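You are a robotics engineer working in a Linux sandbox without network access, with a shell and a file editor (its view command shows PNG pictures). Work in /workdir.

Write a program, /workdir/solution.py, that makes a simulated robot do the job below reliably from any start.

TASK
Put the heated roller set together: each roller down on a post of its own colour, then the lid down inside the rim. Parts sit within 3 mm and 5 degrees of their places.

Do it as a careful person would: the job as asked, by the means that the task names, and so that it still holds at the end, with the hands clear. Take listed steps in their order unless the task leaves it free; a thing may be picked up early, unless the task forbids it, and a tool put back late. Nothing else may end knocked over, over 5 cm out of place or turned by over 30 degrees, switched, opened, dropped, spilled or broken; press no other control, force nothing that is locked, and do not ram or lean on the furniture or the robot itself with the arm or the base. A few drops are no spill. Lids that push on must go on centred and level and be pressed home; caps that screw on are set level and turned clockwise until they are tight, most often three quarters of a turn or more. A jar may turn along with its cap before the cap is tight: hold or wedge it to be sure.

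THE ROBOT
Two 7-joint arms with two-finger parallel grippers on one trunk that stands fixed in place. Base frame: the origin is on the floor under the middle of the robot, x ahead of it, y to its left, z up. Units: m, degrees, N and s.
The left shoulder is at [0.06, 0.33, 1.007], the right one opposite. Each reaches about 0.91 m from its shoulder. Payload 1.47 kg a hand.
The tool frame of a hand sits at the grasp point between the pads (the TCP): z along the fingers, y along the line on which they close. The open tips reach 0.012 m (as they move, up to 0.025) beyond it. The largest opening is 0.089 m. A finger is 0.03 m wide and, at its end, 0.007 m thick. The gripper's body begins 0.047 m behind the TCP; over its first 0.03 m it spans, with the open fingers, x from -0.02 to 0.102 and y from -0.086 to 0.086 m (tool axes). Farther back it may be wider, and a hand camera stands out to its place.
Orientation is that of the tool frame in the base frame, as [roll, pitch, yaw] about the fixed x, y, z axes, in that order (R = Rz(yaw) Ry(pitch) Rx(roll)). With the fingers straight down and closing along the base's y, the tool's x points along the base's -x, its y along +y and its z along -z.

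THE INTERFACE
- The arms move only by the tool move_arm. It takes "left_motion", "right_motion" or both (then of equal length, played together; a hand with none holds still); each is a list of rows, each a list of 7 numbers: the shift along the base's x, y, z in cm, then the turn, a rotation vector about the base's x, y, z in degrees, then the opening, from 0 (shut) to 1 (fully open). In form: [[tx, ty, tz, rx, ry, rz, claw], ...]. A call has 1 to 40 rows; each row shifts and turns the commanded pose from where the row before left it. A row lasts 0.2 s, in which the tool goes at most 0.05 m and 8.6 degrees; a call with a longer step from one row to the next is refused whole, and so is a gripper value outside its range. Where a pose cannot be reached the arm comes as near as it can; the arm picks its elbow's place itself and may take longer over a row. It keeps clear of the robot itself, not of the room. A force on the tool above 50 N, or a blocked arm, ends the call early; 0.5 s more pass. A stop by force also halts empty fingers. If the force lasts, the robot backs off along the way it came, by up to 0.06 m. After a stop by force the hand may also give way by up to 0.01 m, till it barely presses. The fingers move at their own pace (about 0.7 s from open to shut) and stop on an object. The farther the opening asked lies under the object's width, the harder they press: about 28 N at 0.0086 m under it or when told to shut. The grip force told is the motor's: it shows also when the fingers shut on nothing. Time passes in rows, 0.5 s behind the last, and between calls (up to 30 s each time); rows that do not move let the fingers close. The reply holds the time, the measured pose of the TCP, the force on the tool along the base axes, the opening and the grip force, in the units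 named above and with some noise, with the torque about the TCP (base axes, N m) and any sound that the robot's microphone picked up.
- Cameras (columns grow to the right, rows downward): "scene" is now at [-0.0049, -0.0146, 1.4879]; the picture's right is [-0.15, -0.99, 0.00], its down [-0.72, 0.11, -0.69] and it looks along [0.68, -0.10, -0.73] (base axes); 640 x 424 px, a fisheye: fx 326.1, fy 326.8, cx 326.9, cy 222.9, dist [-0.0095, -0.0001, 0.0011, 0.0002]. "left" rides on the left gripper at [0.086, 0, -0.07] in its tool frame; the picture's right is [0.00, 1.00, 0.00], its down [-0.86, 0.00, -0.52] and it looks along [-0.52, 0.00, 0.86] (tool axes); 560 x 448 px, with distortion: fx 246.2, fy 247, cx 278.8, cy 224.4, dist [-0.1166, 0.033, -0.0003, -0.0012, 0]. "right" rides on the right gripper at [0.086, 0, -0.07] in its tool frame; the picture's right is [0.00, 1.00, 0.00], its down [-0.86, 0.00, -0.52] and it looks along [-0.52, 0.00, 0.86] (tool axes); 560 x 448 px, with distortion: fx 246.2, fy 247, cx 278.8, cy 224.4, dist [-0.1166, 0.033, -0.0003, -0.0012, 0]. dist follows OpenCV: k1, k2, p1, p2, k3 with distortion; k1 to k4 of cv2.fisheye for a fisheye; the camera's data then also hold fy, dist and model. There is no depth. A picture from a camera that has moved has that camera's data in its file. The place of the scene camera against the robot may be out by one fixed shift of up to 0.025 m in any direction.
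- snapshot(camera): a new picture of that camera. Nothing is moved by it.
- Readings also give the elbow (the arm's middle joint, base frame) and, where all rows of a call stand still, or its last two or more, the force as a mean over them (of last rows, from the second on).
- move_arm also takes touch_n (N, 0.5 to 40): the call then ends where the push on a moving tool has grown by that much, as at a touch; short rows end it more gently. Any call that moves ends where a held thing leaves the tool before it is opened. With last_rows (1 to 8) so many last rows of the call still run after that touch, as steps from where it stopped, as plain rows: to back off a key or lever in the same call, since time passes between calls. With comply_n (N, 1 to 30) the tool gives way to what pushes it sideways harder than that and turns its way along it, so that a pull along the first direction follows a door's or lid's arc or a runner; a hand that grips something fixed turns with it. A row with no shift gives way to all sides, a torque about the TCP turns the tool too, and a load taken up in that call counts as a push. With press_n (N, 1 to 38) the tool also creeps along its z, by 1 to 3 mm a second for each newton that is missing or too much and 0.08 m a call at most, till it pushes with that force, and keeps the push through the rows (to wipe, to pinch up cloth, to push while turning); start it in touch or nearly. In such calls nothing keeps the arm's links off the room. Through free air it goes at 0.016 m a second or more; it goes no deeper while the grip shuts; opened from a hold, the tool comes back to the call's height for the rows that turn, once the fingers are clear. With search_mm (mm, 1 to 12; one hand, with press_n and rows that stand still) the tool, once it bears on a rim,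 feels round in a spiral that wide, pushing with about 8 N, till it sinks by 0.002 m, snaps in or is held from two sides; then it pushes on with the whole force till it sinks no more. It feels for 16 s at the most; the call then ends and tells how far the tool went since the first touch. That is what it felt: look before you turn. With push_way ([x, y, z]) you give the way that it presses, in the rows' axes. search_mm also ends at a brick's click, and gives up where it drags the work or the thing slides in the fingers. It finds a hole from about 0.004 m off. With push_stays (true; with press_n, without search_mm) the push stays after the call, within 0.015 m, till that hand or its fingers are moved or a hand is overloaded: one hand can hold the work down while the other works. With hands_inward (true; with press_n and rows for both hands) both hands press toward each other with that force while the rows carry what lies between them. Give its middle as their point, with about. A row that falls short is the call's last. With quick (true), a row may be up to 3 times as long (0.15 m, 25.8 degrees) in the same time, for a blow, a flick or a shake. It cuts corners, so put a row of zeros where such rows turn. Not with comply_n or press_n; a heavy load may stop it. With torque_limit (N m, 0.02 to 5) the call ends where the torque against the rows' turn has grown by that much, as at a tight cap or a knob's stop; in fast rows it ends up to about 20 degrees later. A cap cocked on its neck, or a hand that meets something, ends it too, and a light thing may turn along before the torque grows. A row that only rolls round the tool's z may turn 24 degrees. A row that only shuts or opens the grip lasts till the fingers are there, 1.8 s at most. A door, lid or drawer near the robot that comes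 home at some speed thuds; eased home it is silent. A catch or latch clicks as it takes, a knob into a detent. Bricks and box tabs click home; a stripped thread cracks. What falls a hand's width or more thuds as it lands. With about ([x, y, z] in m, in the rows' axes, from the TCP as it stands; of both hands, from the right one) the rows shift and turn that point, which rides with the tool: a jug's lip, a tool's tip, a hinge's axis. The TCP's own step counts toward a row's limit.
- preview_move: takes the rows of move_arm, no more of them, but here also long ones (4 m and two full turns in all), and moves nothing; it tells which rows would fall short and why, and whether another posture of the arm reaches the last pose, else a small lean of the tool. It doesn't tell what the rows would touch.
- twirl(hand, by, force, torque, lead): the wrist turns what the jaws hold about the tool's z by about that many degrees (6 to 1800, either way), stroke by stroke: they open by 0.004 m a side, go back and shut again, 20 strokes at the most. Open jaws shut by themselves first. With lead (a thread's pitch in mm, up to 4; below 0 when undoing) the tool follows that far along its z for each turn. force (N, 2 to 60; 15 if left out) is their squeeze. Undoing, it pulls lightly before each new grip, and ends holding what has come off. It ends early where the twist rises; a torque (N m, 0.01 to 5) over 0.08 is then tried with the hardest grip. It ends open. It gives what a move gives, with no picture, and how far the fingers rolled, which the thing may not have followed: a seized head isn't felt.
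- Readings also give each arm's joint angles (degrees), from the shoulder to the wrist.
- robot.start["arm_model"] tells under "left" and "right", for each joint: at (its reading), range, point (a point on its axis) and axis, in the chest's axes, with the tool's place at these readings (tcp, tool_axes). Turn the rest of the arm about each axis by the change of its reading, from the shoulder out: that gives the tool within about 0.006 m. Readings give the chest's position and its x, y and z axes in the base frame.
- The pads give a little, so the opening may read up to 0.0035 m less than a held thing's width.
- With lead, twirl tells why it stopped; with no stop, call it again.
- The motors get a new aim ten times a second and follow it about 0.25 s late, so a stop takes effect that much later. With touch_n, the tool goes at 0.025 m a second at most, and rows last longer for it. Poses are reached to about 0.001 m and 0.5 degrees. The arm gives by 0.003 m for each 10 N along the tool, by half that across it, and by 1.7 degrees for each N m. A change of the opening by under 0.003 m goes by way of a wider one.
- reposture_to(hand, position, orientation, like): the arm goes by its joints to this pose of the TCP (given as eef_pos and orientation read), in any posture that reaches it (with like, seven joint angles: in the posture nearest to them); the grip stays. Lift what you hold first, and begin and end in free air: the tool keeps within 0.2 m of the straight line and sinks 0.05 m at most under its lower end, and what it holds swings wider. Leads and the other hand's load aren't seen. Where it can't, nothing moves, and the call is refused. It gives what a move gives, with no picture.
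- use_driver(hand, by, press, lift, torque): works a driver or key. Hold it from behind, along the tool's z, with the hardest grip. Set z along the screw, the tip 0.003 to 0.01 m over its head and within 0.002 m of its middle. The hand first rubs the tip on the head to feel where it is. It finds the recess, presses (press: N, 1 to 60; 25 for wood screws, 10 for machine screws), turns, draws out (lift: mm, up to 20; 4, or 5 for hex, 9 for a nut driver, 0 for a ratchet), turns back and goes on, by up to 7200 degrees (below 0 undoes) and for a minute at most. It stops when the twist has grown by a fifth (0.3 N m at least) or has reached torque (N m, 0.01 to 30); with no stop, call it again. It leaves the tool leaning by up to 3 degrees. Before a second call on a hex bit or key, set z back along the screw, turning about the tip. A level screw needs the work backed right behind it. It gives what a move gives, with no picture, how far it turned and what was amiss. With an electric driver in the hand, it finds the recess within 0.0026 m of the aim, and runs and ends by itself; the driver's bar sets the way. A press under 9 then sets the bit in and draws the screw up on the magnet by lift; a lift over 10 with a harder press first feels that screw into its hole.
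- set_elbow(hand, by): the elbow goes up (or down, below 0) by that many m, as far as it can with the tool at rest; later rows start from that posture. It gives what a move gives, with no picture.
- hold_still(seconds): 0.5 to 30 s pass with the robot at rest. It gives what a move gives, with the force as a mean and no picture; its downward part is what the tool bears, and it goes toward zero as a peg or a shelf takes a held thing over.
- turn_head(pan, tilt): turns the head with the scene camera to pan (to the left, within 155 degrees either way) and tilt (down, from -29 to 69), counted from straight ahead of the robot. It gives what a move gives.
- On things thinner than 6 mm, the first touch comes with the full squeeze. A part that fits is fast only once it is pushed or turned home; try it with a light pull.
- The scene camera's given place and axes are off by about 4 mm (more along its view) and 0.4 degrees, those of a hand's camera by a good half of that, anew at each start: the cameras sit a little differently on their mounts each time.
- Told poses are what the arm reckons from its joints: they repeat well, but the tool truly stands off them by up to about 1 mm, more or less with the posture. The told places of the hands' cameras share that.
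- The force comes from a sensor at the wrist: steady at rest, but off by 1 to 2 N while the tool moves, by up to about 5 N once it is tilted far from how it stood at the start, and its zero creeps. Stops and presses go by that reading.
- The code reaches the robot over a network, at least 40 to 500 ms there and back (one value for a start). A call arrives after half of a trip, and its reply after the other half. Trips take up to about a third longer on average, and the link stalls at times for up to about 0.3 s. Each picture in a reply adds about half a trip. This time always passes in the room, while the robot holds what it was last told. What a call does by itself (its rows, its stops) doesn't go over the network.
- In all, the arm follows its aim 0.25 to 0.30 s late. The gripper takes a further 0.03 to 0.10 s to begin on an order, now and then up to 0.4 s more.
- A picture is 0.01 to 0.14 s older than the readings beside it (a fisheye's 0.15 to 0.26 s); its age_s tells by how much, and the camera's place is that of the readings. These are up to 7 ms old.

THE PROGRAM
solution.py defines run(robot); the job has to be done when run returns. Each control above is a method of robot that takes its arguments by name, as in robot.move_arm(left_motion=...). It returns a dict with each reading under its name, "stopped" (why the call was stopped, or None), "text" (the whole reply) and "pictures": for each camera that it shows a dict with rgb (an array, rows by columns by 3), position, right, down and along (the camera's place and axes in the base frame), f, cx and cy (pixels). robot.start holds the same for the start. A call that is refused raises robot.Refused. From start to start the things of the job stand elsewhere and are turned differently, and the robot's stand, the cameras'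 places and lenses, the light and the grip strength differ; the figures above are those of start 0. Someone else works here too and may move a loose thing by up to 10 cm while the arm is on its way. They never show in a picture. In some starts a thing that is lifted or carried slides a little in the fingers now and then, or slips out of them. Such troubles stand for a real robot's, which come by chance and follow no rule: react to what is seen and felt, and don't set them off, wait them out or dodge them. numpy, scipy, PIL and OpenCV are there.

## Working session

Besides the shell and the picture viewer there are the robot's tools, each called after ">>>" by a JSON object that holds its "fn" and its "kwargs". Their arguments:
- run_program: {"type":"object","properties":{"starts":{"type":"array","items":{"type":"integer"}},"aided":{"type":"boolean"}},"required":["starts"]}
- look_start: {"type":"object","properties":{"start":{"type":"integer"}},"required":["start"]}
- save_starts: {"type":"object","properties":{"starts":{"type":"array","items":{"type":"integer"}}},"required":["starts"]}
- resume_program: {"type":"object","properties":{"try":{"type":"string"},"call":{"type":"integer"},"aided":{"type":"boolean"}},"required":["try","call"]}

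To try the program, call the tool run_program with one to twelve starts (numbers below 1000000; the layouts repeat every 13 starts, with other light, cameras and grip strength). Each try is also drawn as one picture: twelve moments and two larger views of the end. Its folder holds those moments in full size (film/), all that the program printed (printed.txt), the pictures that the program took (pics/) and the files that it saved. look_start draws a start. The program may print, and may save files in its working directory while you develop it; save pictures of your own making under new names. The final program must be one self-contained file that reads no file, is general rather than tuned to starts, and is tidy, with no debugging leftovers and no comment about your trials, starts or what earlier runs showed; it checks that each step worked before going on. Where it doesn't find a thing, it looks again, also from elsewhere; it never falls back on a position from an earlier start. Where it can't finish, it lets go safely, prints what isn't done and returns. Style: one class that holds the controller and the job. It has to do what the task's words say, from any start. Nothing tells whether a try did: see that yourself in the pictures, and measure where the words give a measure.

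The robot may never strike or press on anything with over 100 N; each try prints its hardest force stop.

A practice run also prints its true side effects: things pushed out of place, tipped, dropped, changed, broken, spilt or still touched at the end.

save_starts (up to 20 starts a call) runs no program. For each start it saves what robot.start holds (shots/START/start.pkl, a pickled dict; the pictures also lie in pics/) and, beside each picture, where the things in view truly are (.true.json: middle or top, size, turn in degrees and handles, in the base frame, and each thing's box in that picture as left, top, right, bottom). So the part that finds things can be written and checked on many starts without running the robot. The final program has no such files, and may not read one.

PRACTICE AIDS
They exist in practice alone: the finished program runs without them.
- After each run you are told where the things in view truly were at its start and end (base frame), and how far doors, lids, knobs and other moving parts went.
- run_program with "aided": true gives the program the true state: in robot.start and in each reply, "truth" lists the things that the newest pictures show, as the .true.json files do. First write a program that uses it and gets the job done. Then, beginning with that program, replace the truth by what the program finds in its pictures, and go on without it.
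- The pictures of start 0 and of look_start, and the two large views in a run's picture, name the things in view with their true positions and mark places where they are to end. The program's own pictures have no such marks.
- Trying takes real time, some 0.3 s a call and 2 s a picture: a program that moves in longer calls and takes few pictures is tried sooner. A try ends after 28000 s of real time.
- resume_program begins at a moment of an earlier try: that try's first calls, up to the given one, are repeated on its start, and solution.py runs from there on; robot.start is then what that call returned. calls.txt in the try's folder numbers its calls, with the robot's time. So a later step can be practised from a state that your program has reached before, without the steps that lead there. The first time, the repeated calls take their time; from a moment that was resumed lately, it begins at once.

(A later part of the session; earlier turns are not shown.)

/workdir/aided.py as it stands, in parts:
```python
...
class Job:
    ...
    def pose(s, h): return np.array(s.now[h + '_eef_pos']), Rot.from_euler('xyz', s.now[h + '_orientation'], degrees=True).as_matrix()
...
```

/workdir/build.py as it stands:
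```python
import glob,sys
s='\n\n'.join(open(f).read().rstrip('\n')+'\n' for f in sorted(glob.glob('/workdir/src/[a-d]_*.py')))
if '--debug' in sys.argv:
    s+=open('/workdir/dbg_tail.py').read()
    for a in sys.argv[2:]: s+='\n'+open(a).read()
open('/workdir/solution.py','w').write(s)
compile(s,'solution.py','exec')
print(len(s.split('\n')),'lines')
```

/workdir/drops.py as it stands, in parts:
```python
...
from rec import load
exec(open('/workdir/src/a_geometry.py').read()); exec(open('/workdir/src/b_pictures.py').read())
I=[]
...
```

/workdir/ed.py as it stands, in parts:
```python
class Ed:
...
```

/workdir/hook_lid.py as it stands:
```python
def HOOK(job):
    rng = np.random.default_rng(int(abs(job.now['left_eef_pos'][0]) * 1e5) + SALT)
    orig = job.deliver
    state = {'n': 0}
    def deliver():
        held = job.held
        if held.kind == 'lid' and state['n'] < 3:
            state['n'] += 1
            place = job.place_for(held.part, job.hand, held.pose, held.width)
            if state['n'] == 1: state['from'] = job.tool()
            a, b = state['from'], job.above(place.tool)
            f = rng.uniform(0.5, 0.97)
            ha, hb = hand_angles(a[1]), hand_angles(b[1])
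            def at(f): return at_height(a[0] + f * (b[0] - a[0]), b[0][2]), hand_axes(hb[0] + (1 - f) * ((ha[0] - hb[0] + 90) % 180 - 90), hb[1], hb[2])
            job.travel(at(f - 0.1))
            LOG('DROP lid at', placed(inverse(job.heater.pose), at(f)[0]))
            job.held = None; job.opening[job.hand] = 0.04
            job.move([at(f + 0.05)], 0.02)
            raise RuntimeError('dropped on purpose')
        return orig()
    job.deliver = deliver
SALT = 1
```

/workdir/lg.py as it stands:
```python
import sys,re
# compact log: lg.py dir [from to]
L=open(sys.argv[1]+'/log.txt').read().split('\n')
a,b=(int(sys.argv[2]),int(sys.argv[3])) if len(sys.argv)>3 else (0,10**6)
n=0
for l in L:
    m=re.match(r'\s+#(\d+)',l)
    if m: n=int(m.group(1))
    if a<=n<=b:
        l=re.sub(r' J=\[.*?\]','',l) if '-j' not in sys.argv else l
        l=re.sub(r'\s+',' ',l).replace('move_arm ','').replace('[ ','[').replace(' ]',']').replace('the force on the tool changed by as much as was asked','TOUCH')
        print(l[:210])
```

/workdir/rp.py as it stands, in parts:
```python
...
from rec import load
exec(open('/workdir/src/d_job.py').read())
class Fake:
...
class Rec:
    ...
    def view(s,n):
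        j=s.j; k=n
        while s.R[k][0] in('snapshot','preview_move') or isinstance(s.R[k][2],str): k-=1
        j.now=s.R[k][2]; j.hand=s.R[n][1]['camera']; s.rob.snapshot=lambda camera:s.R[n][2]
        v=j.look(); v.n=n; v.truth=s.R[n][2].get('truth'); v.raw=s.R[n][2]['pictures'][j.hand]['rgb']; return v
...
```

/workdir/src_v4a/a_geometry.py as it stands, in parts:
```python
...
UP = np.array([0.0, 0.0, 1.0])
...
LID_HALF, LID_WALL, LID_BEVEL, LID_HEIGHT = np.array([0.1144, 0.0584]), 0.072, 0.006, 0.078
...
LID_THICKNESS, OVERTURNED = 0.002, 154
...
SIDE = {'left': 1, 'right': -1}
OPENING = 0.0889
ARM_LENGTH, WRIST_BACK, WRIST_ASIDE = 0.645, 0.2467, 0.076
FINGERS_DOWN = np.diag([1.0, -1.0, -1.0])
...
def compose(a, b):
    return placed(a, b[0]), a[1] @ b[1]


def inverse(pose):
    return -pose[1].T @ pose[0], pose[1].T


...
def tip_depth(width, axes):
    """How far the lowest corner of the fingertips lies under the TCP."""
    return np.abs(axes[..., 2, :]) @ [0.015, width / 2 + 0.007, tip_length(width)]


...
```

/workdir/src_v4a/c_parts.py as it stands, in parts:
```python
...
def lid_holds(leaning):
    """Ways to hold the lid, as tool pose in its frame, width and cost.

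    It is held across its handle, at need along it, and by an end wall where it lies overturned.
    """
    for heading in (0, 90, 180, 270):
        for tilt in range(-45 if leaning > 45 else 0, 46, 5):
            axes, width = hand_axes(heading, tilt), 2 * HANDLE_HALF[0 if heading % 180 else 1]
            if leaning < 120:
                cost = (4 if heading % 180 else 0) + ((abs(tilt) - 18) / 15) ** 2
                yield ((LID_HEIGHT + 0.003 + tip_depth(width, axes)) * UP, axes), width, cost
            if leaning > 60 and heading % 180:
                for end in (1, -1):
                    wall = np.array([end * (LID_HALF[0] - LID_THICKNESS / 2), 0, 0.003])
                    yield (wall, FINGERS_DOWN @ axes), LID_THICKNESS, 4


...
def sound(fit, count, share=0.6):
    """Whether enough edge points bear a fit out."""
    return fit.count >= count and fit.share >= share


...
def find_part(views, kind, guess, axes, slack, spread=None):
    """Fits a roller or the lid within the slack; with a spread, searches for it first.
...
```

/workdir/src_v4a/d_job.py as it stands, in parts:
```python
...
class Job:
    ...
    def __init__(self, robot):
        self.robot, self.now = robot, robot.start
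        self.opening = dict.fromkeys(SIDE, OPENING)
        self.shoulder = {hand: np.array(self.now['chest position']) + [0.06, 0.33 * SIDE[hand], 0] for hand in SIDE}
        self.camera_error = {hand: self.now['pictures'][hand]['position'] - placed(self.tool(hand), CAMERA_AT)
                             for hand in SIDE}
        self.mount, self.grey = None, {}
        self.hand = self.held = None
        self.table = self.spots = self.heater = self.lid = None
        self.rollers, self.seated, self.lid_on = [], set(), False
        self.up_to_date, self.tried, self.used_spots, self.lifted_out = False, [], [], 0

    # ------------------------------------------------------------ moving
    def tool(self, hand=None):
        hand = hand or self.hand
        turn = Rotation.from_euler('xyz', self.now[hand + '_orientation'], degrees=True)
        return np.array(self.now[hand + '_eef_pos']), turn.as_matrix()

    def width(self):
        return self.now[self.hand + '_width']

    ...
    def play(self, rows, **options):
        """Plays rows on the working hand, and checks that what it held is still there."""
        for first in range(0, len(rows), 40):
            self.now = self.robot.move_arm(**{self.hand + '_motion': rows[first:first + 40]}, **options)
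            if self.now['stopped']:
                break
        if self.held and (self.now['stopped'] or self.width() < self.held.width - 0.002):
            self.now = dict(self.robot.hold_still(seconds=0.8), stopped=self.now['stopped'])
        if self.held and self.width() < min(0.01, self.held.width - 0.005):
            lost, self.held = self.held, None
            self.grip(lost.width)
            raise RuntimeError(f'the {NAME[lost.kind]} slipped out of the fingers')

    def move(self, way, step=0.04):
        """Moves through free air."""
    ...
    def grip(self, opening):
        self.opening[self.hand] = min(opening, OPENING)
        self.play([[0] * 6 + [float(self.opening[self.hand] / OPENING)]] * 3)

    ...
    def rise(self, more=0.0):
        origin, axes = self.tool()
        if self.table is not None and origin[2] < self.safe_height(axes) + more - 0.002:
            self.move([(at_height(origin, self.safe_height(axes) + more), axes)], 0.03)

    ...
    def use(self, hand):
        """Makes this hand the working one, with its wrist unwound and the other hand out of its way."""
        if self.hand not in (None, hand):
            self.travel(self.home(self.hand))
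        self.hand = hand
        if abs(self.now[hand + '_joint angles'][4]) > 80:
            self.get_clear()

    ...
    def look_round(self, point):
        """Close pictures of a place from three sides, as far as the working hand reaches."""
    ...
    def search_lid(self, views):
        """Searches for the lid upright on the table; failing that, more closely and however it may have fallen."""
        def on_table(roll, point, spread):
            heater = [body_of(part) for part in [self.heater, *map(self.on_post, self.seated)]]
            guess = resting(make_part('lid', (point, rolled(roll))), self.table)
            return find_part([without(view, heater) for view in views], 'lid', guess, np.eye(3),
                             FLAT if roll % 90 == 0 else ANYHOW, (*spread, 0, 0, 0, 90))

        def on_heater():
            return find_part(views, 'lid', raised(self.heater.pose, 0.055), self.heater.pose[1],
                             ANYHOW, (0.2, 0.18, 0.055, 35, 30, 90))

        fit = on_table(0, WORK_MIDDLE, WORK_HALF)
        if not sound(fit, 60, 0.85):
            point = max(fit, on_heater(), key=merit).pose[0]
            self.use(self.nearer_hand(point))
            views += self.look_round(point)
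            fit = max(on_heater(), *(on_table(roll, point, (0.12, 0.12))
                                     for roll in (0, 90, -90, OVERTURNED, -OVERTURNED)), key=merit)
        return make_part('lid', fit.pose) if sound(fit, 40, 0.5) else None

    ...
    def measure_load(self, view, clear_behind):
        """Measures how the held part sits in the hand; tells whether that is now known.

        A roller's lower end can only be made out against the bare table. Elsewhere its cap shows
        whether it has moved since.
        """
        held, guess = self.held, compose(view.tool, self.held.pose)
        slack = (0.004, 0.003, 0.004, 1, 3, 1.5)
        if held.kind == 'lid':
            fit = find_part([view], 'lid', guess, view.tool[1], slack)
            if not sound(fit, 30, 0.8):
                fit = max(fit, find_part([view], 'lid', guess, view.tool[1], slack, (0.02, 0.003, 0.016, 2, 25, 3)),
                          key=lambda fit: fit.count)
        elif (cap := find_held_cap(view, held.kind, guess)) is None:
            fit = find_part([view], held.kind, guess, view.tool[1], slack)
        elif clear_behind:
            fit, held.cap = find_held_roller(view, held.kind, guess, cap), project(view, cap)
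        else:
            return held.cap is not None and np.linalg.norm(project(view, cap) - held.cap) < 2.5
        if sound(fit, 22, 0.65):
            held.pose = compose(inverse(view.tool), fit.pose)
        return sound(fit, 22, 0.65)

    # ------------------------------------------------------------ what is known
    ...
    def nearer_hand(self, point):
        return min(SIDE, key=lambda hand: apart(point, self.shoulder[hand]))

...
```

```bash
cd /workdir; python lg.py runs/017_start5 | grep -n -E "DROP|plan |pick|take_stock|RAISED|set_on|find_part lid|measure_load" | sed -n '/DROP/,$p' | head -90
```

```text
351:DROP lid at [-0.0014 -0.0296 0.2269]
373: find_part lid n=8 count=136 share=0.49 [0.6503 -0.454 0.7394] ax[-0. -0. 1.] yaw7.3
374: find_part lid n=8 count=242 share=0.87 [0.647 -0.4456 0.7664] ax[-0.034 0.365 0.93] yaw7.2
382: find_part lid n=11 count=166 share=0.32 [0.6439 -0.4481 0.7831] ax[0.236 0.381 0.894] yaw11.0
383: find_part lid n=11 count=146 share=0.29 [0.6454 -0.423 0.7395] ax[0. -0. 1.] yaw7.3
384: find_part lid n=11 count=175 share=0.39 [0.6414 -0.3963 0.7983] ax[0.122 -0.992 -0.] yaw7.0
385: find_part lid n=11 count=177 share=0.39 [0.6506 -0.4698 0.7972] ax[-0.125 0.992 0.] yaw7.2
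386: find_part lid n=11 count=472 share=0.86 [0.6434 -0.4162 0.8316] ax[0.053 -0.429 -0.902] yaw7.2
387: find_part lid n=11 count=312 share=0.56 [0.6477 -0.4461 0.8315] ax[-0.058 0.465 -0.883] yaw7.2
388:take_stock [20.8s] True table=0.7393088667483421 seated=[0, 1, 2, 3, 4, 5, 6, 7] heater=[0.6785 -0.2026 0.7395] ax[0.001 0.003 1.] yaw-4.2 lid=[0.6434 -0.4162 0.8316] ax[0.053 -0.429 -0.902] yaw7.2
391:plan [1.0s] lid [0.6434 -0.4162 0.8316] ax[0.053 -0.429 -0.902] yaw7.2 right cost=33.2 grasp=[0.531 -0.4317 0.829] [-82.8 -19.4 -0.1] open=0.030 post=None place=[0.6033 -0.4115 0.7977] [-135. 45. 0.]
394: find_part lid n=1 count=60 share=0.97 [0.6427 -0.4161 0.8317] ax[0.055 -0.431 -0.901] yaw7.2
398:pick [0.1s] True part=[0.6427 -0.4161 0.8317] ax[0.055 -0.431 -0.901] yaw7.2 held=[-0.0016 -0.1135 -0.0014] ax[0.71 0.004 0.704] yaw-90.1
400:DROP lid at [-0.0554 -0.1961 0.1741]
422: find_part lid n=8 count=73 share=0.40 [0.5663 -0.5507 0.7394] ax[-0. -0. 1.] yaw-49.7
423: find_part lid n=8 count=119 share=0.24 [0.6048 -0.213 0.7714] ax[-0.006 -0.067 0.998] yaw-4.0
431: find_part lid n=11 count=127 share=0.24 [0.6595 -0.2788 0.8308] ax[0.263 0.582 0.77] yaw72.6
432: find_part lid n=11 count=157 share=0.38 [0.581 -0.5376 0.7397] ax[0. 0. 1.] yaw-49.8
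433: find_part lid n=11 count=62 share=0.15 [0.6101 -0.5089 0.7975] ax[-0.875 -0.483 0.] yaw-61.1
434: find_part lid n=11 count=148 share=0.33 [0.5629 -0.5467 0.7971] ax[0.762 0.648 0.] yaw-49.6
435: find_part lid n=11 count=246 share=0.57 [0.5799 -0.5239 0.8367] ax[-0.165 -0.128 -0.978] yaw-49.5
436: find_part lid n=11 count=219 share=0.48 [0.573 -0.5321 0.8357] ax[0.248 0.227 -0.942] yaw-49.5
437:take_stock [16.6s] True table=0.7393088667483421 seated=[0, 1, 2, 3, 4, 5, 6, 7] heater=[0.6785 -0.2025 0.7395] ax[0.001 0.002 1.] yaw-4.2 lid=[0.5799 -0.5239 0.8367] ax[-0.165 -0.128 -0.978] yaw-49.5
440:plan [1.0s] lid [0.5799 -0.5239 0.8367] ax[-0.165 -0.128 -0.978] yaw-49.5 right cost=37.1 grasp=[0.5057 -0.4381 0.8348] [-139.7 -23. -0.6] open=0.030 post=None place=[0.59 -0.4195 0.7977] [-127.5 55. 0.]
443: find_part lid n=1 count=18 share=0.31 [0.5792 -0.5236 0.8367] ax[-0.157 -0.133 -0.979] yaw-49.5
444:pick RAISED RuntimeError('the lid is not where it was')
465: find_part lid n=8 count=50 share=0.36 [0.5807 -0.538 0.7394] ax[0. -0. 1.] yaw-50.1
466: find_part lid n=8 count=104 share=0.24 [0.6048 -0.2121 0.7699] ax[-0.019 -0.081 0.997] yaw-4.3
474: find_part lid n=11 count=124 share=0.22 [0.6913 -0.2856 0.8109] ax[0.059 0.598 0.8] yaw89.5
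475: find_part lid n=11 count=7 share=0.02 [0.5713 -0.3882 0.7394] ax[0. 0. 1.] yaw87.6
476: find_part lid n=11 count=18 share=0.06 [0.5649 -0.3982 0.7978] ax[0.679 -0.734 0.] yaw42.8
477: find_part lid n=11 count=0 share=0.00 [0.6708 -0.1395 0.7977] ax[-0.965 0.262 0.] yaw74.8
478: find_part lid n=11 count=10 share=0.03 [0.5854 -0.4007 0.8353] ax[-0.39 0.001 -0.921] yaw-90.6
479: find_part lid n=11 count=5 share=0.01 [0.5146 -0.3228 0.8329] ax[-0.434 -0.034 -0.9] yaw92.9
480:take_stock [17.8s] False table=0.7393088667483421 seated=[0, 1, 2, 3, 4, 5, 6, 7] heater=[0.6785 -0.2026 0.7394] ax[0.001 0.002 1.] yaw-4.2 lid=None
496: find_part lid n=17 count=135 share=0.39 [0.5741 -0.545 0.7395] ax[-0. -0. 1.] yaw-49.1
497: find_part lid n=17 count=165 share=0.20 [0.6015 -0.2087 0.7738] ax[0.006 -0.062 0.998] yaw-6.6
505: find_part lid n=20 count=199 share=0.22 [0.6916 -0.2844 0.816] ax[0.07 0.663 0.745] yaw89.7
506: find_part lid n=20 count=185 share=0.32 [0.581 -0.538 0.7398] ax[0. 0. 1.] yaw-49.6
507: find_part lid n=20 count=175 share=0.28 [0.6125 -0.4869 0.7971] ax[-0.763 -0.647 -0.] yaw-49.7
508: find_part lid n=20 count=163 share=0.26 [0.5618 -0.5452 0.797] ax[0.762 0.647 0.] yaw-49.7
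509: find_part lid n=20 count=217 share=0.36 [0.5856 -0.5174 0.8307] ax[-0.247 -0.328 -0.912] yaw-51.6
510: find_part lid n=20 count=296 share=0.49 [0.573 -0.5304 0.8422] ax[0.21 0.188 -0.96] yaw-49.6
511:take_stock [32.2s] False table=0.7393088667483421 seated=[0, 1, 2, 3, 4, 5, 6, 7] heater=[0.6785 -0.2027 0.7394] ax[0.001 0.004 1.] yaw-4.2 lid=None
513:plan [0.0s] None
532: find_part lid n=8 count=81 share=0.44 [0.5656 -0.5513 0.7394] ax[-0. -0. 1.] yaw-49.7
533: find_part lid n=8 count=115 share=0.23 [0.6012 -0.2074 0.7732] ax[0.022 -0.122 0.992] yaw-6.3
541: find_part lid n=11 count=144 share=0.23 [0.605 -0.2122 0.7698] ax[-0.014 -0.111 0.994] yaw-3.6
542: find_part lid n=11 count=136 share=0.33 [0.5814 -0.5373 0.7396] ax[0. 0. 1.] yaw-49.7
543: find_part lid n=11 count=151 share=0.34 [0.6133 -0.4879 0.7967] ax[-0.76 -0.65 -0.] yaw-49.5
544: find_part lid n=11 count=148 share=0.33 [0.5631 -0.5467 0.7967] ax[0.761 0.649 0.001] yaw-49.6
545: find_part lid n=11 count=241 share=0.55 [0.5822 -0.5243 0.8361] ax[-0.183 -0.157 -0.971] yaw-49.7
546: find_part lid n=11 count=203 share=0.45 [0.5729 -0.5319 0.8349] ax[0.26 0.223 -0.94] yaw-49.6
547:take_stock [25.9s] True table=0.7393088667483421 seated=[0, 1, 2, 3, 4, 5, 6, 7] heater=[0.6785 -0.2025 0.7394] ax[0.001 0.002 1.] yaw-4.2 lid=[0.5822 -0.5243 0.8361] ax[-0.183 -0.157 -0.971] yaw-49.7
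550:plan [1.5s] lid [0.5822 -0.5243 0.8361] ax[-0.183 -0.157 -0.971] yaw-49.7 right cost=36.9 grasp=[0.5084 -0.4382 0.833] [-139.7 -21.1 0.1] open=0.030 post=None place=[0.59 -0.4195 0.7977] [-127.5 55. 0.]
553: find_part lid n=1 count=18 share=0.30 [0.5799 -0.5231 0.8361] ax[-0.166 -0.162 -0.973] yaw-49.1
554:pick RAISED RuntimeError('the lid is not where it was')
575: find_part lid n=8 count=52 share=0.38 [0.5807 -0.539 0.7394] ax[-0. -0. 1.] yaw-50.5
576: find_part lid n=8 count=99 share=0.23 [0.6044 -0.2132 0.7714] ax[-0.006 -0.071 0.997] yaw-3.8
584: find_part lid n=11 count=112 share=0.17 [0.6025 -0.2113 0.7734] ax[0.003 -0.032 0.999] yaw-5.3
585: find_part lid n=11 count=6 share=0.02 [0.5808 -0.3766 0.7392] ax[0. -0. 1.] yaw76.5
586: find_part lid n=11 count=28 share=0.08 [0.5709 -0.3977 0.7978] ax[0.647 -0.763 -0.] yaw40.3
587: find_part lid n=11 count=0 share=0.00 [0.6908 -0.1304 0.7977] ax[-0.965 0.264 0.] yaw74.7
588: find_part lid n=11 count=25 share=0.08 [0.48 -0.3756 0.8343] ax[-0.339 -0.286 -0.896] yaw-49.6
589: find_part lid n=11 count=5 share=0.01 [0.5092 -0.3169 0.8322] ax[-0.435 -0.063 -0.898] yaw98.6
590:take_stock [23.1s] False table=0.7393088667483421 seated=[0, 1, 2, 3, 4, 5, 6, 7] heater=[0.6786 -0.2025 0.7394] ax[0.001 0.002 1.] yaw-4.2 lid=None
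606: find_part lid n=17 count=139 share=0.41 [0.5736 -0.5455 0.7394] ax[0. -0. 1.] yaw-49.3
607: find_part lid n=17 count=163 share=0.21 [0.6907 -0.284 0.8159] ax[0.072 0.657 0.751] yaw89.7
615: find_part lid n=20 count=175 share=0.19 [0.692 -0.287 0.8125] ax[0.049 0.603 0.796] yaw89.9
616: find_part lid n=20 count=195 share=0.33 [0.5813 -0.5383 0.7398] ax[0. 0. 1.] yaw-49.6
617: find_part lid n=20 count=190 share=0.30 [0.6131 -0.4876 0.7971] ax[-0.762 -0.647 -0.] yaw-49.7
618: find_part lid n=20 count=171 share=0.27 [0.563 -0.5468 0.7975] ax[0.763 0.647 0.] yaw-49.7
619: find_part lid n=20 count=242 share=0.40 [0.5842 -0.5191 0.8315] ax[-0.212 -0.292 -0.933] yaw-51.5
620: find_part lid n=20 count=296 share=0.49 [0.5728 -0.5305 0.8413] ax[0.214 0.193 -0.958] yaw-49.6
621:take_stock [46.3s] False table=0.7393088667483421 seated=[0, 1, 2, 3, 4, 5, 6, 7] heater=[0.6785 -0.2027 0.7394] ax[0.002 0.004 1.] yaw-4.2 lid=None
623:plan [0.0s] None
```

```bash
cd /workdir; python lg.py runs/017_start3 | sed -n '408,436p;470,496p'; cat rec.py
```

```text
 #242 t=509.5 right rows=7 -> [0.5753 -0.5407 0.895] [49.2 -13.1 0.1] w=0.0296 F=[-0.2, 1.2, -0.2] 
 #243 snap 80 right
 find_part lid n=1 count=64 share=0.98 [0.6616 -0.6149 0.8324] ax[0.285 0.334 -0.898] yaw-40.6
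 #244 t=513.1 right rows=14 touch -> [0.5767 -0.5409 0.8309] [49.7 -13.9 0.3] w=0.0296 F=[-0.2, 1.0, -0.1] 
feel [0.0s] short=1.1mm
 #245 t=514.7 right rows=3 -> [0.5768 -0.5399 0.831] [49.4 -14. 0.1] w=0.0027 F=[-0.8, 0.9, 0.6] 
pick [0.0s] True part=[0.6616 -0.6149 0.8324] ax[0.285 0.334 -0.898] yaw-40.6 held=[-0.0021 0.1132 -0.0011] ax[0.644 0. 0.765] yaw90.0
 #246 t=516.6 right rows=6 -> [0.5769 -0.5407 0.9491] [49.7 -14. 0.6] w=0.0027 F=[-0.3, 1.1, -1.9] 
 #247 snap 81 right
 find_part lid n=1 count=22 share=0.96 [0.6628 -0.6145 0.9489] ax[0.264 0.338 -0.903] yaw-40.4
 find_part lid n=1 count=44 share=0.76 [0.6536 -0.623 0.875] ax[0.59 0.704 -0.395] yaw-40.5
measure_load [0.2s] True clear=True held=[0.0052 0.1125 0.0739] ax[0.987 -0.003 0.161] yaw89.9 cap=None
 #248 t=520.2 right rows=13 -> [0.5216 -0.7552 0.9864] [82.3 9. -1.1] w=0.0027 F=[-0.4, 1.4, -2.0] 
 #249 snap 82 right
 find_part lid n=1 count=42 share=0.72 [0.6367 -0.7547 0.9163] ax[0.135 0.991 -0.005] yaw-7.8
 find_part lid n=1 count=44 share=0.98 [0.6362 -0.7574 0.9437] ax[0.134 0.989 0.057] yaw-7.7
measure_load [0.2s] True clear=True held=[0.0064 0.1129 0.0464] ax[0.995 -0.002 0.099] yaw90.0 cap=None
 #250 t=521.6 right rows=2 -> [0.5219 -0.7562 0.987] [82.7 6. -1.1] w=0.0027 F=[-0.1, 1.2, -2.2] 
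 #251 t=528.3 right rows=30 touch -> [0.5225 -0.7565 0.8371] [82.1 5.8 -0.7] w=0.0027 F=[0.2, 0.7, -1.6] 
feel [0.0s] short=-0.3mm
 #252 t=529.5 right rows=3 -> [0.5222 -0.7565 0.8375] [82.2 5.8 -0.7] w=0.0080 F=[0.2, 0.9, 0.1] 
 #253 t=531.1 right rows=3 -> [0.5222 -0.7564 0.8375] [82.1 5.8 -0.6] w=0.0228 F=[-0.4, 1.2, -0.3] 
 #254 t=532.7 right rows=4 -> [0.5219 -0.7562 0.9242] [82.2 5.7 -0.7] w=0.0228 F=[-0.1, 1.3, 0.1] 
set_on_table [0.3s] None
deliver [0.6s] None
 #255 t=535.9 right rows=13 -> [0.6002 -0.4495 1.0399] [0.1 25. 0.2] w=0.0887 F=[0.0, 1.1, 0.0] 
 #256 snap 83 right
 #257 t=539.2 right rows=12 -> [0.6 -0.1197 1.0213] [79.8 24.7 0.] w=0.0887 F=[-0.3, 1.3, -0.1] 
 #258 snap 84 right
 #280 t=594.3 right rows=12 -> [0.5237 -0.7424 0.8954] [87.2 -8.6 0.1] w=0.0296 F=[0.0, 1.6, -0.3] 
 #281 snap 94 right
 find_part lid n=1 count=63 share=1.00 [0.6374 -0.749 0.8326] ax[0.02 0.439 -0.898] yaw-2.7
 #282 t=598.1 right rows=15 touch -> [0.5253 -0.7422 0.8301] [87.2 -8.6 0.1] w=0.0296 F=[0.0, 1.2, 0.4] 
feel [0.0s] short=0.1mm
 #283 t=599.7 right rows=3 -> [0.525 -0.7422 0.83] [87.2 -8.7 -0.3] w=0.0027 F=[-0.4, 1.6, -0.1] 
pick [0.0s] True part=[0.6374 -0.749 0.8326] ax[0.02 0.439 -0.898] yaw-2.7 held=[-0.0017 0.1126 -0.0018] ax[0.57 -0.005 0.821] yaw89.9
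 #284 t=601.6 right rows=6 -> [0.525 -0.7428 0.9484] [87.2 -8.9 0.2] w=0.0027 F=[0.1, 1.3, -1.9] 
 #285 snap 95 right
 find_part lid n=1 count=43 share=1.00 [0.638 -0.7495 0.9496] ax[0.006 0.438 -0.899] yaw-2.7
measure_load [0.0s] True clear=True held=[-0.0014 0.1132 -0.0014] ax[0.572 -0.013 0.82] yaw89.8 cap=None
 #286 t=607.2 right rows=24 -> [0.5873 -0.1458 0.9152] [134.9 54.9 -1.3] w=0.0032 F=[0.5, 1.4, -1.8] 
 #287 snap 96 right
 find_part lid n=1 count=35 share=0.97 [0.671 -0.069 0.9158] ax[-0.698 0.717 -0.003] yaw44.2
measure_load [0.0s] True clear=True held=[-0.0022 0.1136 -0.0016] ax[0.572 -0.007 0.82] yaw90.1 cap=None
 #288 t=608.4 right rows=2 -> [0.5874 -0.1458 0.9148] [135. 55.2 -0.2] w=0.0032 F=[0.4, 1.1, -1.9] 
 #289 t=614.3 right rows=25 touch -> [0.5876 -0.1457 0.7996] [135.4 55.5 -0.6] w=0.0032 F=[0.3, 2.0, 0.5] stopped in row 25 (right hand): TOUCH; the commanded pose now lies on the row's line, as far along as th
 #290 t=615.7 hold_still right rows=0 -> [0.5875 -0.1457 0.7997] [135.3 55.4 -0.6] w=0.0032 F=[0.6, 1.7, 0.2] 
feel [0.0s] short=5.9mm
 #291 t=617.0 right rows=3 -> [0.5875 -0.1457 0.7997] [135.3 55.4 -0.6] w=0.0080 F=[0.6, 1.9, 0.0] 
 #292 t=618.4 right rows=3 -> [0.5875 -0.1457 0.7996] [135.3 55.4 -0.6] w=0.0228 F=[0.7, 1.6, 0.1] 
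 #293 t=620.2 right rows=6 -> [0.588 -0.1458 0.9248] [134.9 55.1 -0.1] w=0.0228 F=[0.6, 1.1, 0.2] 
set_on_table [0.2s] None
deliver [0.2s] None
 #294 t=624.9 right rows=20 -> [0.5991 -0.4504 1.04] [-0.1 25.2 -0.3] w=0.0887 F=[-0.3, 1.8, -0.4] 
 #295 snap 97 right
 #296 t=628.0 right rows=12 -> [0.5999 -0.1196 1.0209] [80.1 24.7 -0.1] w=0.0887 F=[0.3, 1.4, -0.1] 
import pickle,sys,cv2,numpy as np
def load(d):
    out=[]
    with open(d+'/rec.pkl','rb') as f:
        while True:
            try: out.append(pickle.load(f))
            except EOFError: return out
if __name__=='__main__':
    R=load(sys.argv[1]); cols=int(sys.argv[2]); sc=float(sys.argv[3]); I=[]
    for a in sys.argv[4:]:
        ns=range(int(a.split('-')[0]),int(a.split('-')[-1])+1)
        for n in ns:
            if R[n][0]!='snapshot': continue
            im=list(R[n][2]['pictures'].values())[0]['rgb'][...,::-1]
            im=cv2.resize(np.ascontiguousarray(im),(int(560*sc),int(448*sc)),interpolation=cv2.INTER_CUBIC if sc>1 else cv2.INTER_AREA)
            cv2.putText(im,f"#{n} {R[n][1]['camera']}",(4,14),0,0.5,(0,255,255),1); I.append(im)
    while len(I)%cols: I.append(I[0]*0)
    cv2.imwrite('m.png',np.vstack([np.hstack(I[i:i+cols]) for i in range(0,len(I),cols)]))
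```

View /workdir/runs/017_start3/film.png

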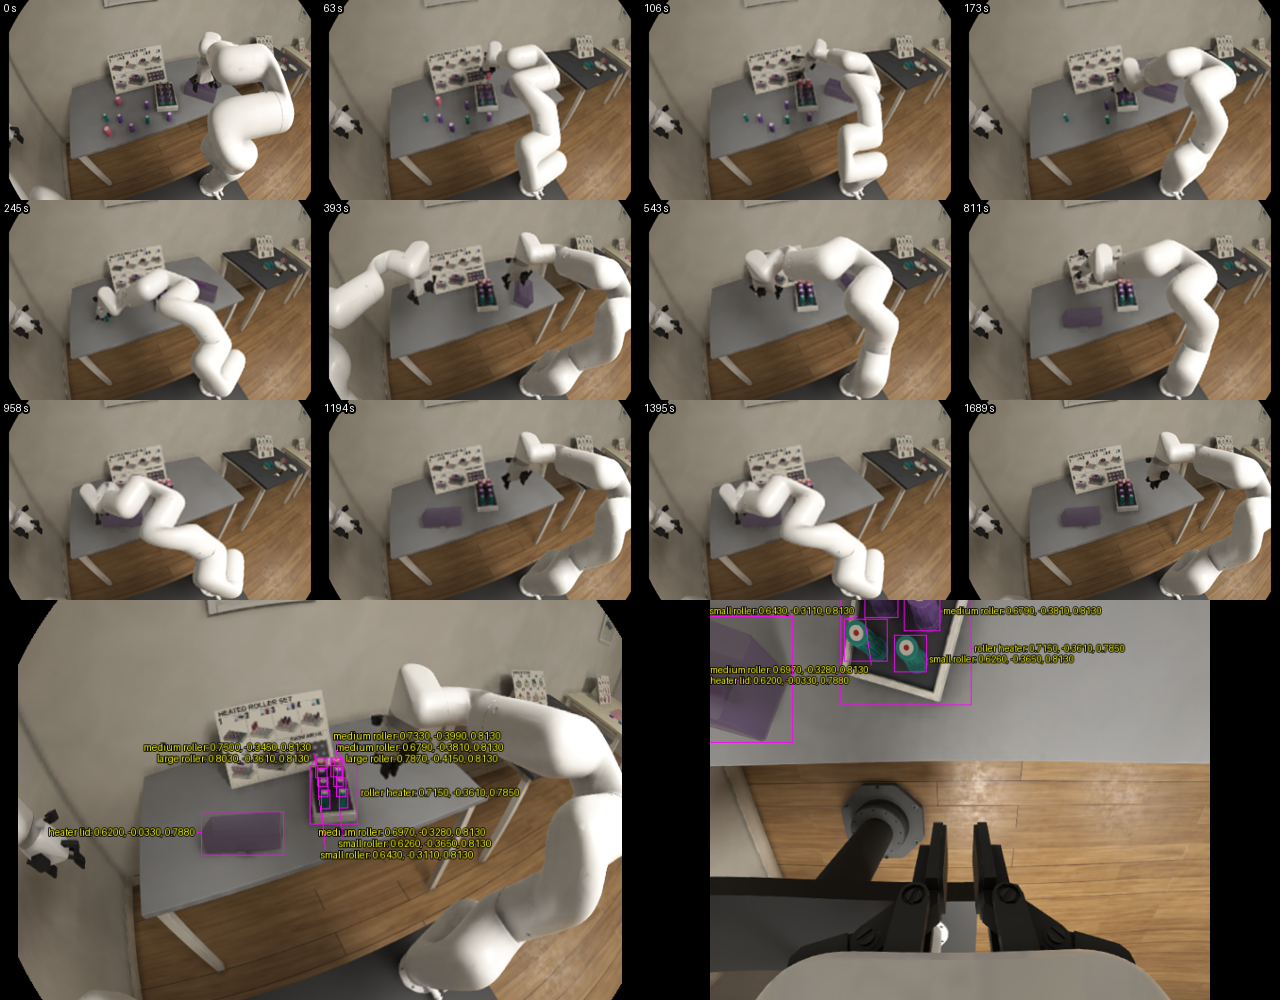

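```bash
cd /workdir; cat > e1.py <<'EOF'
from ed import Ed
rep=Ed('c_parts.py')
rep("""            if leaning < 120:
                cost = (4 if heading % 180 else 0) + ((abs(tilt) - 18) / 15) ** 2
                yield ((LID_HEIGHT + 0.003 + tip_depth(width, axes)) * UP, axes), width, cost
            if leaning > 60 and heading % 180:
""","""            if leaning < 120:
                cost = (4 if heading % 180 else 0) + ((abs(tilt) - 18) / 15) ** 2
                yield ((LID_HEIGHT + 0.003 + tip_depth(width, axes)) * UP, axes), width, cost
            elif heading % 180:
""")
rep=Ed('d_job.py')
rep("""            point = max(fit, on_heater(), key=merit).pose[0]
            self.use(self.nearer_hand(point))
            views += self.look_round(point)
            fit = max(on_heater(), *(on_table(roll, point, (0.12, 0.12))
                                     for roll in (0, 90, -90, OVERTURNED, -OVERTURNED)), key=merit)
""","""            point = max(fit, on_heater(), key=lambda fit: fit.share).pose[0]
            self.use(self.nearer_hand(point))
            views += self.look_round(point)
            fit = max(on_heater(), *(on_table(roll, fit.pose[0], (0.12, 0.12))
                                     for roll in (0, 90, -90, OVERTURNED, -OVERTURNED, 180)), key=merit)
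""")
rep("""            if not sound(fit, 30, 0.8):
                fit = max(fit, find_part([view], 'lid', guess, view.tool[1], slack, (0.02, 0.003, 0.016, 2, 25, 3)),
                          key=lambda fit: fit.count)
""","""            if not sound(fit, 12, 0.85):
                fit = max(fit, find_part([view], 'lid', guess, view.tool[1], slack, (0.02, 0.003, 0.016, 2, 25, 3)),
                          key=merit)
""")
rep("""        if sound(fit, 22, 0.65):
            held.pose = compose(inverse(view.tool), fit.pose)
        return sound(fit, 22, 0.65)
""","""        known = sound(fit, 12 if held.width < WALL_GRIP else 22, 0.65)
        if known:
            held.pose = compose(inverse(view.tool), fit.pose)
        return known
""")
rep("""        if self.held and self.width() < min(0.01, self.held.width - 0.005):""","""        if self.held and self.width() < min(WALL_GRIP, self.held.width - 0.005):""")
rep("""        self.held = None
        for opening in openings:
            self.grip(opening)
        self.rise()
""","""        finger_inside, self.held = self.held.width < WALL_GRIP, None
        for opening in openings:
            self.grip(opening)
        if finger_inside:
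            self.move([compose(self.tool(), (-0.05 * UP, np.eye(3)))], 0.015)
        self.rise()
""")
rep=Ed('a_geometry.py')
rep("""OPENING = 0.0889
""","""OPENING, WALL_GRIP = 0.0889, 0.01
""")
EOF
python e1.py; python lg.py runs/017_start3 -j | sed -n '528,560p'
```

```text
 #318 preview 'every row is in reach'
plan [0.7s] lid [0.6303 -0.0464 0.8317] ax[-0.414 0.139 -0.9] yaw71.5 right cost=36.8 grasp=[0.6649 0.0616 0.8292] [161.5 -19.1 -0.1] open=0.030 post=None place=[0.523 0.0151 0.7991] [-75. 45. 0.]
 #319 t=682.3 right rows=14 -> [0.6643 0.062 0.8938] [161.6 -19. 0.1] w=0.0296 F=[0.3, 1.5, 0.2] J=[12, 58, 51, 60, -62, 74, -101] 
 #320 snap 108 right
 find_part lid n=1 count=58 share=0.94 [0.6309 -0.0459 0.8327] ax[-0.411 0.134 -0.902] yaw71.3
 #321 t=685.7 right rows=13 touch -> [0.6668 0.0621 0.8297] [161.1 -19.5 0.1] w=0.0296 F=[0.4, 1.2, 0.1] J=[12, 62, 48, 63, -64, 68, -98] 
feel [0.0s] short=0.3mm
 #322 t=687.3 right rows=3 -> [0.6661 0.0621 0.8294] [161.2 -19.5 0.2] w=0.0032 F=[0.7, 0.9, 0.1] J=[12, 62, 48, 63, -64, 68, -98] 
pick [0.1s] True part=[0.6309 -0.0459 0.8327] ax[-0.411 0.134 -0.902] yaw71.3 held=[-0.0025 -0.1136 -0.0022] ax[0.708 -0.003 0.706] yaw89.8
 #323 t=689.1 right rows=6 -> [0.6666 0.0619 0.9481] [161. -19.6 -0.2] w=0.0027 F=[0.3, 1.5, -1.6] J=[15, 55, 50, 54, -58, 79, -105] 
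 #324 snap 109 right
 find_part lid n=1 count=19 share=1.00 [0.6316 -0.0455 0.9505] ax[-0.405 0.15 -0.902] yaw71.1
 find_part lid n=1 count=32 share=0.94 [0.6166 -0.0404 0.9575] ax[-0.018 0.025 -1.] yaw71.5
measure_load [0.2s] True clear=True held=[0.01 -0.113 -0.014] ax[0.359 0.014 0.933] yaw89.9 cap=None
deliver RAISED RuntimeError('there is no place in reach for the lid')
 #325 t=690.5 right rows=2 -> [0.6663 0.0625 0.9463] [161.2 -19.5 0.5] w=0.0027 F=[0.2, 1.7, -1.8] J=[16, 56, 49, 53, -58, 80, -105] 
 #326 t=696.1 right rows=25 touch -> [0.6662 0.063 0.8291] [161.2 -19.3 0.5] w=0.0027 F=[-0.8, 1.2, 3.8] J=[13, 62, 48, 62, -64, 68, -98] 
feel [0.0s] short=3.7mm
 #327 t=698.4 right rows=3 -> [0.6664 0.063 0.8291] [161.3 -19.2 0.6] w=0.0148 F=[0.4, 1.6, 0.2] J=[13, 62, 48, 62, -63, 68, -98] 
 #328 t=701.5 right rows=9 -> [0.6655 0.0602 1.038] [161.1 -19.2 -0.1] w=0.0148 F=[0.0, 1.6, 0.0] J=[30, 60, 43, 23, -55, 94, -118] 
 #329 t=702.3 right rows=4 -> [0.6648 0.0593 1.0428] [161.1 -19.3 -0.3] w=0.0148 F=[0.2, 1.3, 0.4] J=[30, 59, 43, 22, -54, 94, -118] 
 #330 t=705.4 reposture_to right rows=0 -> [0.4795 -0.4198 1.0271] [-0.2 10.1 0.] w=0.0148 F=[0.3, 1.9, 0.6] J=[18, -20, -28, 127, -9, 60, -5] 
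 #331 t=707.2 right rows=6 -> [0.6003 -0.4506 1.0406] [0.2 24.7 -0.2] w=0.0887 F=[0.2, 1.3, 0.1] J=[20, -3, -34, 116, 6, 42, -18] 
 #332 snap 110 right
 #333 t=710.3 right rows=12 -> [0.5999 -0.1187 1.0404] [80.1 25. -0.1] w=0.0887 F=[0.5, 1.4, 0.2] J=[31, 12, -20, 96, 30, 66, -79] 
 #334 snap 111 right
 #335 t=714.3 right rows=16 -> [0.5806 -0.1008 1.0405] [-29.9 15.2 0.2] w=0.0887 F=[0.4, 1.6, 0.3] J=[53, 12, -27, 95, -8, 66, 59] 
 #336 snap 112 right
 #337 t=717.0 right rows=9 -> [0.7002 -0.1204 1.0407] [19.7 45.1 0.4] w=0.0887 F=[0.1, 1.4, -0.3] J=[30, 13, -12, 110, 14, 13, -13] 
 #338 snap 113 right
 #339 t=720.2 right rows=12 -> [0.4799 -0.4206 1.0274] [-0. 9.8 -0.4] w=0.0887 F=[0.1, 1.7, -0.1] J=[19, -19, -28, 127, -9, 61, -5] 
 #340 t=722.4 left rows=8 -> [0.6008 0.2199 1.0407] [-0.1 24.9 -0.5] w=0.0887 F=[-0.2, -0.4, -0.2] J=[-15, -4, 27, 117, -5, 42, 15] 
```

```bash
cd /workdir; sed -i "s/state\['n'\] < 3/state['n'] < 1/" hook_lid.py; python build.py --debug hook_lid.py
```

```text
1624 lines
```

>>> {"fn": "run_program", "kwargs": {"starts": [3,5,8], "aided": true}}

```text
start 3: the program ran to its end; ended at 711 s after 336 calls; force stops 0; side effects: none; picture: runs/018_start3/film.png
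truly, at the start (base frame, m): roller heater middle [0.715, -0.361, 0.785], turned 163.0 degrees; large roller middle [0.563, 0.072, 0.771], turned 155.0 degrees; large roller middle [0.791, -0.042, 0.771], turned 74.0 degrees; medium roller middle [0.527, -0.309, 0.771], turned 150.0 degrees; medium roller middle [0.675, -0.213, 0.771], turned 10.0 degrees; medium roller middle [0.635, -0.02, 0.771], turned -3.0 degrees; medium roller middle [0.538, -0.073, 0.771], turned 175.0 degrees; small roller middle [0.675, 0.068, 0.771], turned 90.0 degrees; small roller middle [0.558, -0.178, 0.771], turned -101.0 degrees; heater lid middle [0.663, -0.628, 0.789], turned 41.0 degrees
truly, at the end (base frame, m): roller heater middle [0.715, -0.361, 0.785], turned 163.0 degrees; large roller middle [0.787, -0.415, 0.813], turned 110.0 degrees; large roller middle [0.804, -0.361, 0.813], turned 103.0 degrees; medium roller middle [0.68, -0.381, 0.813], turned 135.0 degrees; medium roller middle [0.75, -0.345, 0.813], turned -12.0 degrees; medium roller middle [0.733, -0.398, 0.813], turned -41.0 degrees; medium roller middle [0.696, -0.328, 0.813], turned 145.0 degrees; small roller middle [0.626, -0.365, 0.813], turned 60.0 degrees; small roller middle [0.643, -0.312, 0.813], turned -116.0 degrees; heater lid middle [0.635, -0.649, 0.799], turned -45.0 degrees
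Looking again, because the fingers did not close on the lid
Looking again, because dropped on purpose
Looking again, because there is no place in reach for the lid
Not done: the lid is not down inside the rim.

start 5: the program ran to its end; ended at 604 s after 266 calls; force stops 0; side effects: none; picture: runs/018_start5/film.png
truly, at the start (base frame, m): roller heater middle [0.678, -0.205, 0.785], turned -4.0 degrees; large roller middle [0.785, -0.037, 0.771], turned -132.0 degrees; large roller middle [0.575, 0.066, 0.771], turned 143.0 degrees; medium roller middle [0.544, 0.138, 0.771], turned 170.0 degrees; medium roller middle [0.689, 0.193, 0.771], turned -111.0 degrees; medium roller middle [0.719, -0.051, 0.771], turned 23.0 degrees; medium roller middle [0.582, 0.003, 0.771], turned 20.0 degrees; small roller middle [0.723, 0.131, 0.771], turned -81.0 degrees; small roller middle [0.571, -0.051, 0.771], turned 74.0 degrees; heater lid middle [0.651, -0.45, 0.789], turned -135.0 degrees
truly, at the end (base frame, m): roller heater middle [0.679, -0.205, 0.785], turned -4.0 degrees; large roller middle [0.597, -0.168, 0.813], turned -139.0 degrees; large roller middle [0.593, -0.225, 0.813], turned 112.0 degrees; medium roller middle [0.705, -0.232, 0.813], turned 132.0 degrees; medium roller middle [0.649, -0.229, 0.813], turned -148.0 degrees; medium roller middle [0.653, -0.173, 0.813], turned 21.0 degrees; medium roller middle [0.709, -0.176, 0.813], turned -32.0 degrees; small roller middle [0.765, -0.181, 0.813], turned -103.0 degrees; small roller middle [0.761, -0.237, 0.813], turned 51.0 degrees; heater lid middle [0.652, -0.525, 0.799], turned 135.0 degrees
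Looking again, because dropped on purpose
Not done: the lid is not down inside the rim.

start 8: the program ran to its end; ended at 2022 s after 860 calls; force stops 0; side effects: none; picture: runs/018_start8/film.png
truly, at the start (base frame, m): roller heater middle [0.619, -0.067, 0.785], turned 7.0 degrees; large roller middle [0.751, 0.16, 0.771], turned 140.0 degrees; large roller middle [0.735, 0.316, 0.771], turned -63.0 degrees; medium roller middle [0.617, 0.203, 0.771], turned 166.0 degrees; medium roller middle [0.603, -0.215, 0.771], turned -176.0 degrees; medium roller middle [0.832, -0.005, 0.771], turned -121.0 degrees; medium roller middle [0.62, 0.127, 0.771], turned -170.0 degrees; small roller middle [0.542, 0.255, 0.771], turned 30.0 degrees; small roller middle [0.851, -0.137, 0.771], turned 9.0 degrees; heater lid middle [0.708, -0.393, 0.789], turned -66.0 degrees
truly, at the end (base frame, m): roller heater middle [0.619, -0.067, 0.785], turned 7.0 degrees; large roller middle [0.533, -0.047, 0.813], turned 80.0 degrees; large roller middle [0.539, -0.103, 0.813], turned -92.0 degrees; medium roller middle [0.595, -0.095, 0.813], turned 115.0 degrees; medium roller middle [0.644, -0.033, 0.813], turned -161.0 degrees; medium roller middle [0.65, -0.088, 0.813], turned -135.0 degrees; medium roller middle [0.588, -0.04, 0.813], turned -178.0 degrees; small roller middle [0.699, -0.026, 0.813], turned 18.0 degrees; small roller middle [0.706, -0.081, 0.813], turned 16.0 degrees; heater lid middle [0.669, -0.455, 0.799], turned -107.0 degrees
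Looking again, because the medium roller slipped out of the fingers
Looking again, because the small roller slipped out of the fingers
Looking again, because dropped on purpose
Looking again, because the arm was stopped: stopped in row 6 (right hand): the held thing left the tool; the commanded pose is now the measured one
Looking again, because there is no place in reach for the lid
Looking again, because the lid cannot be made out in the hand
Looking again, because the lid cannot be made out in the hand
Looking again, because the lid cannot be made out in the hand
Looking again, because the lid cannot be made out in the hand
Looking again, because the lid cannot be made out in the hand
Looking again, because the lid cannot be made out in the hand
Looking again, because the lid cannot be made out in the hand
Looking again, because the lid slipped out of the fingers
Looking again, because the lid cannot be made out in the hand
Looking again, because the lid cannot be made out in the hand
Not done: the lid is not down inside the rim.
```

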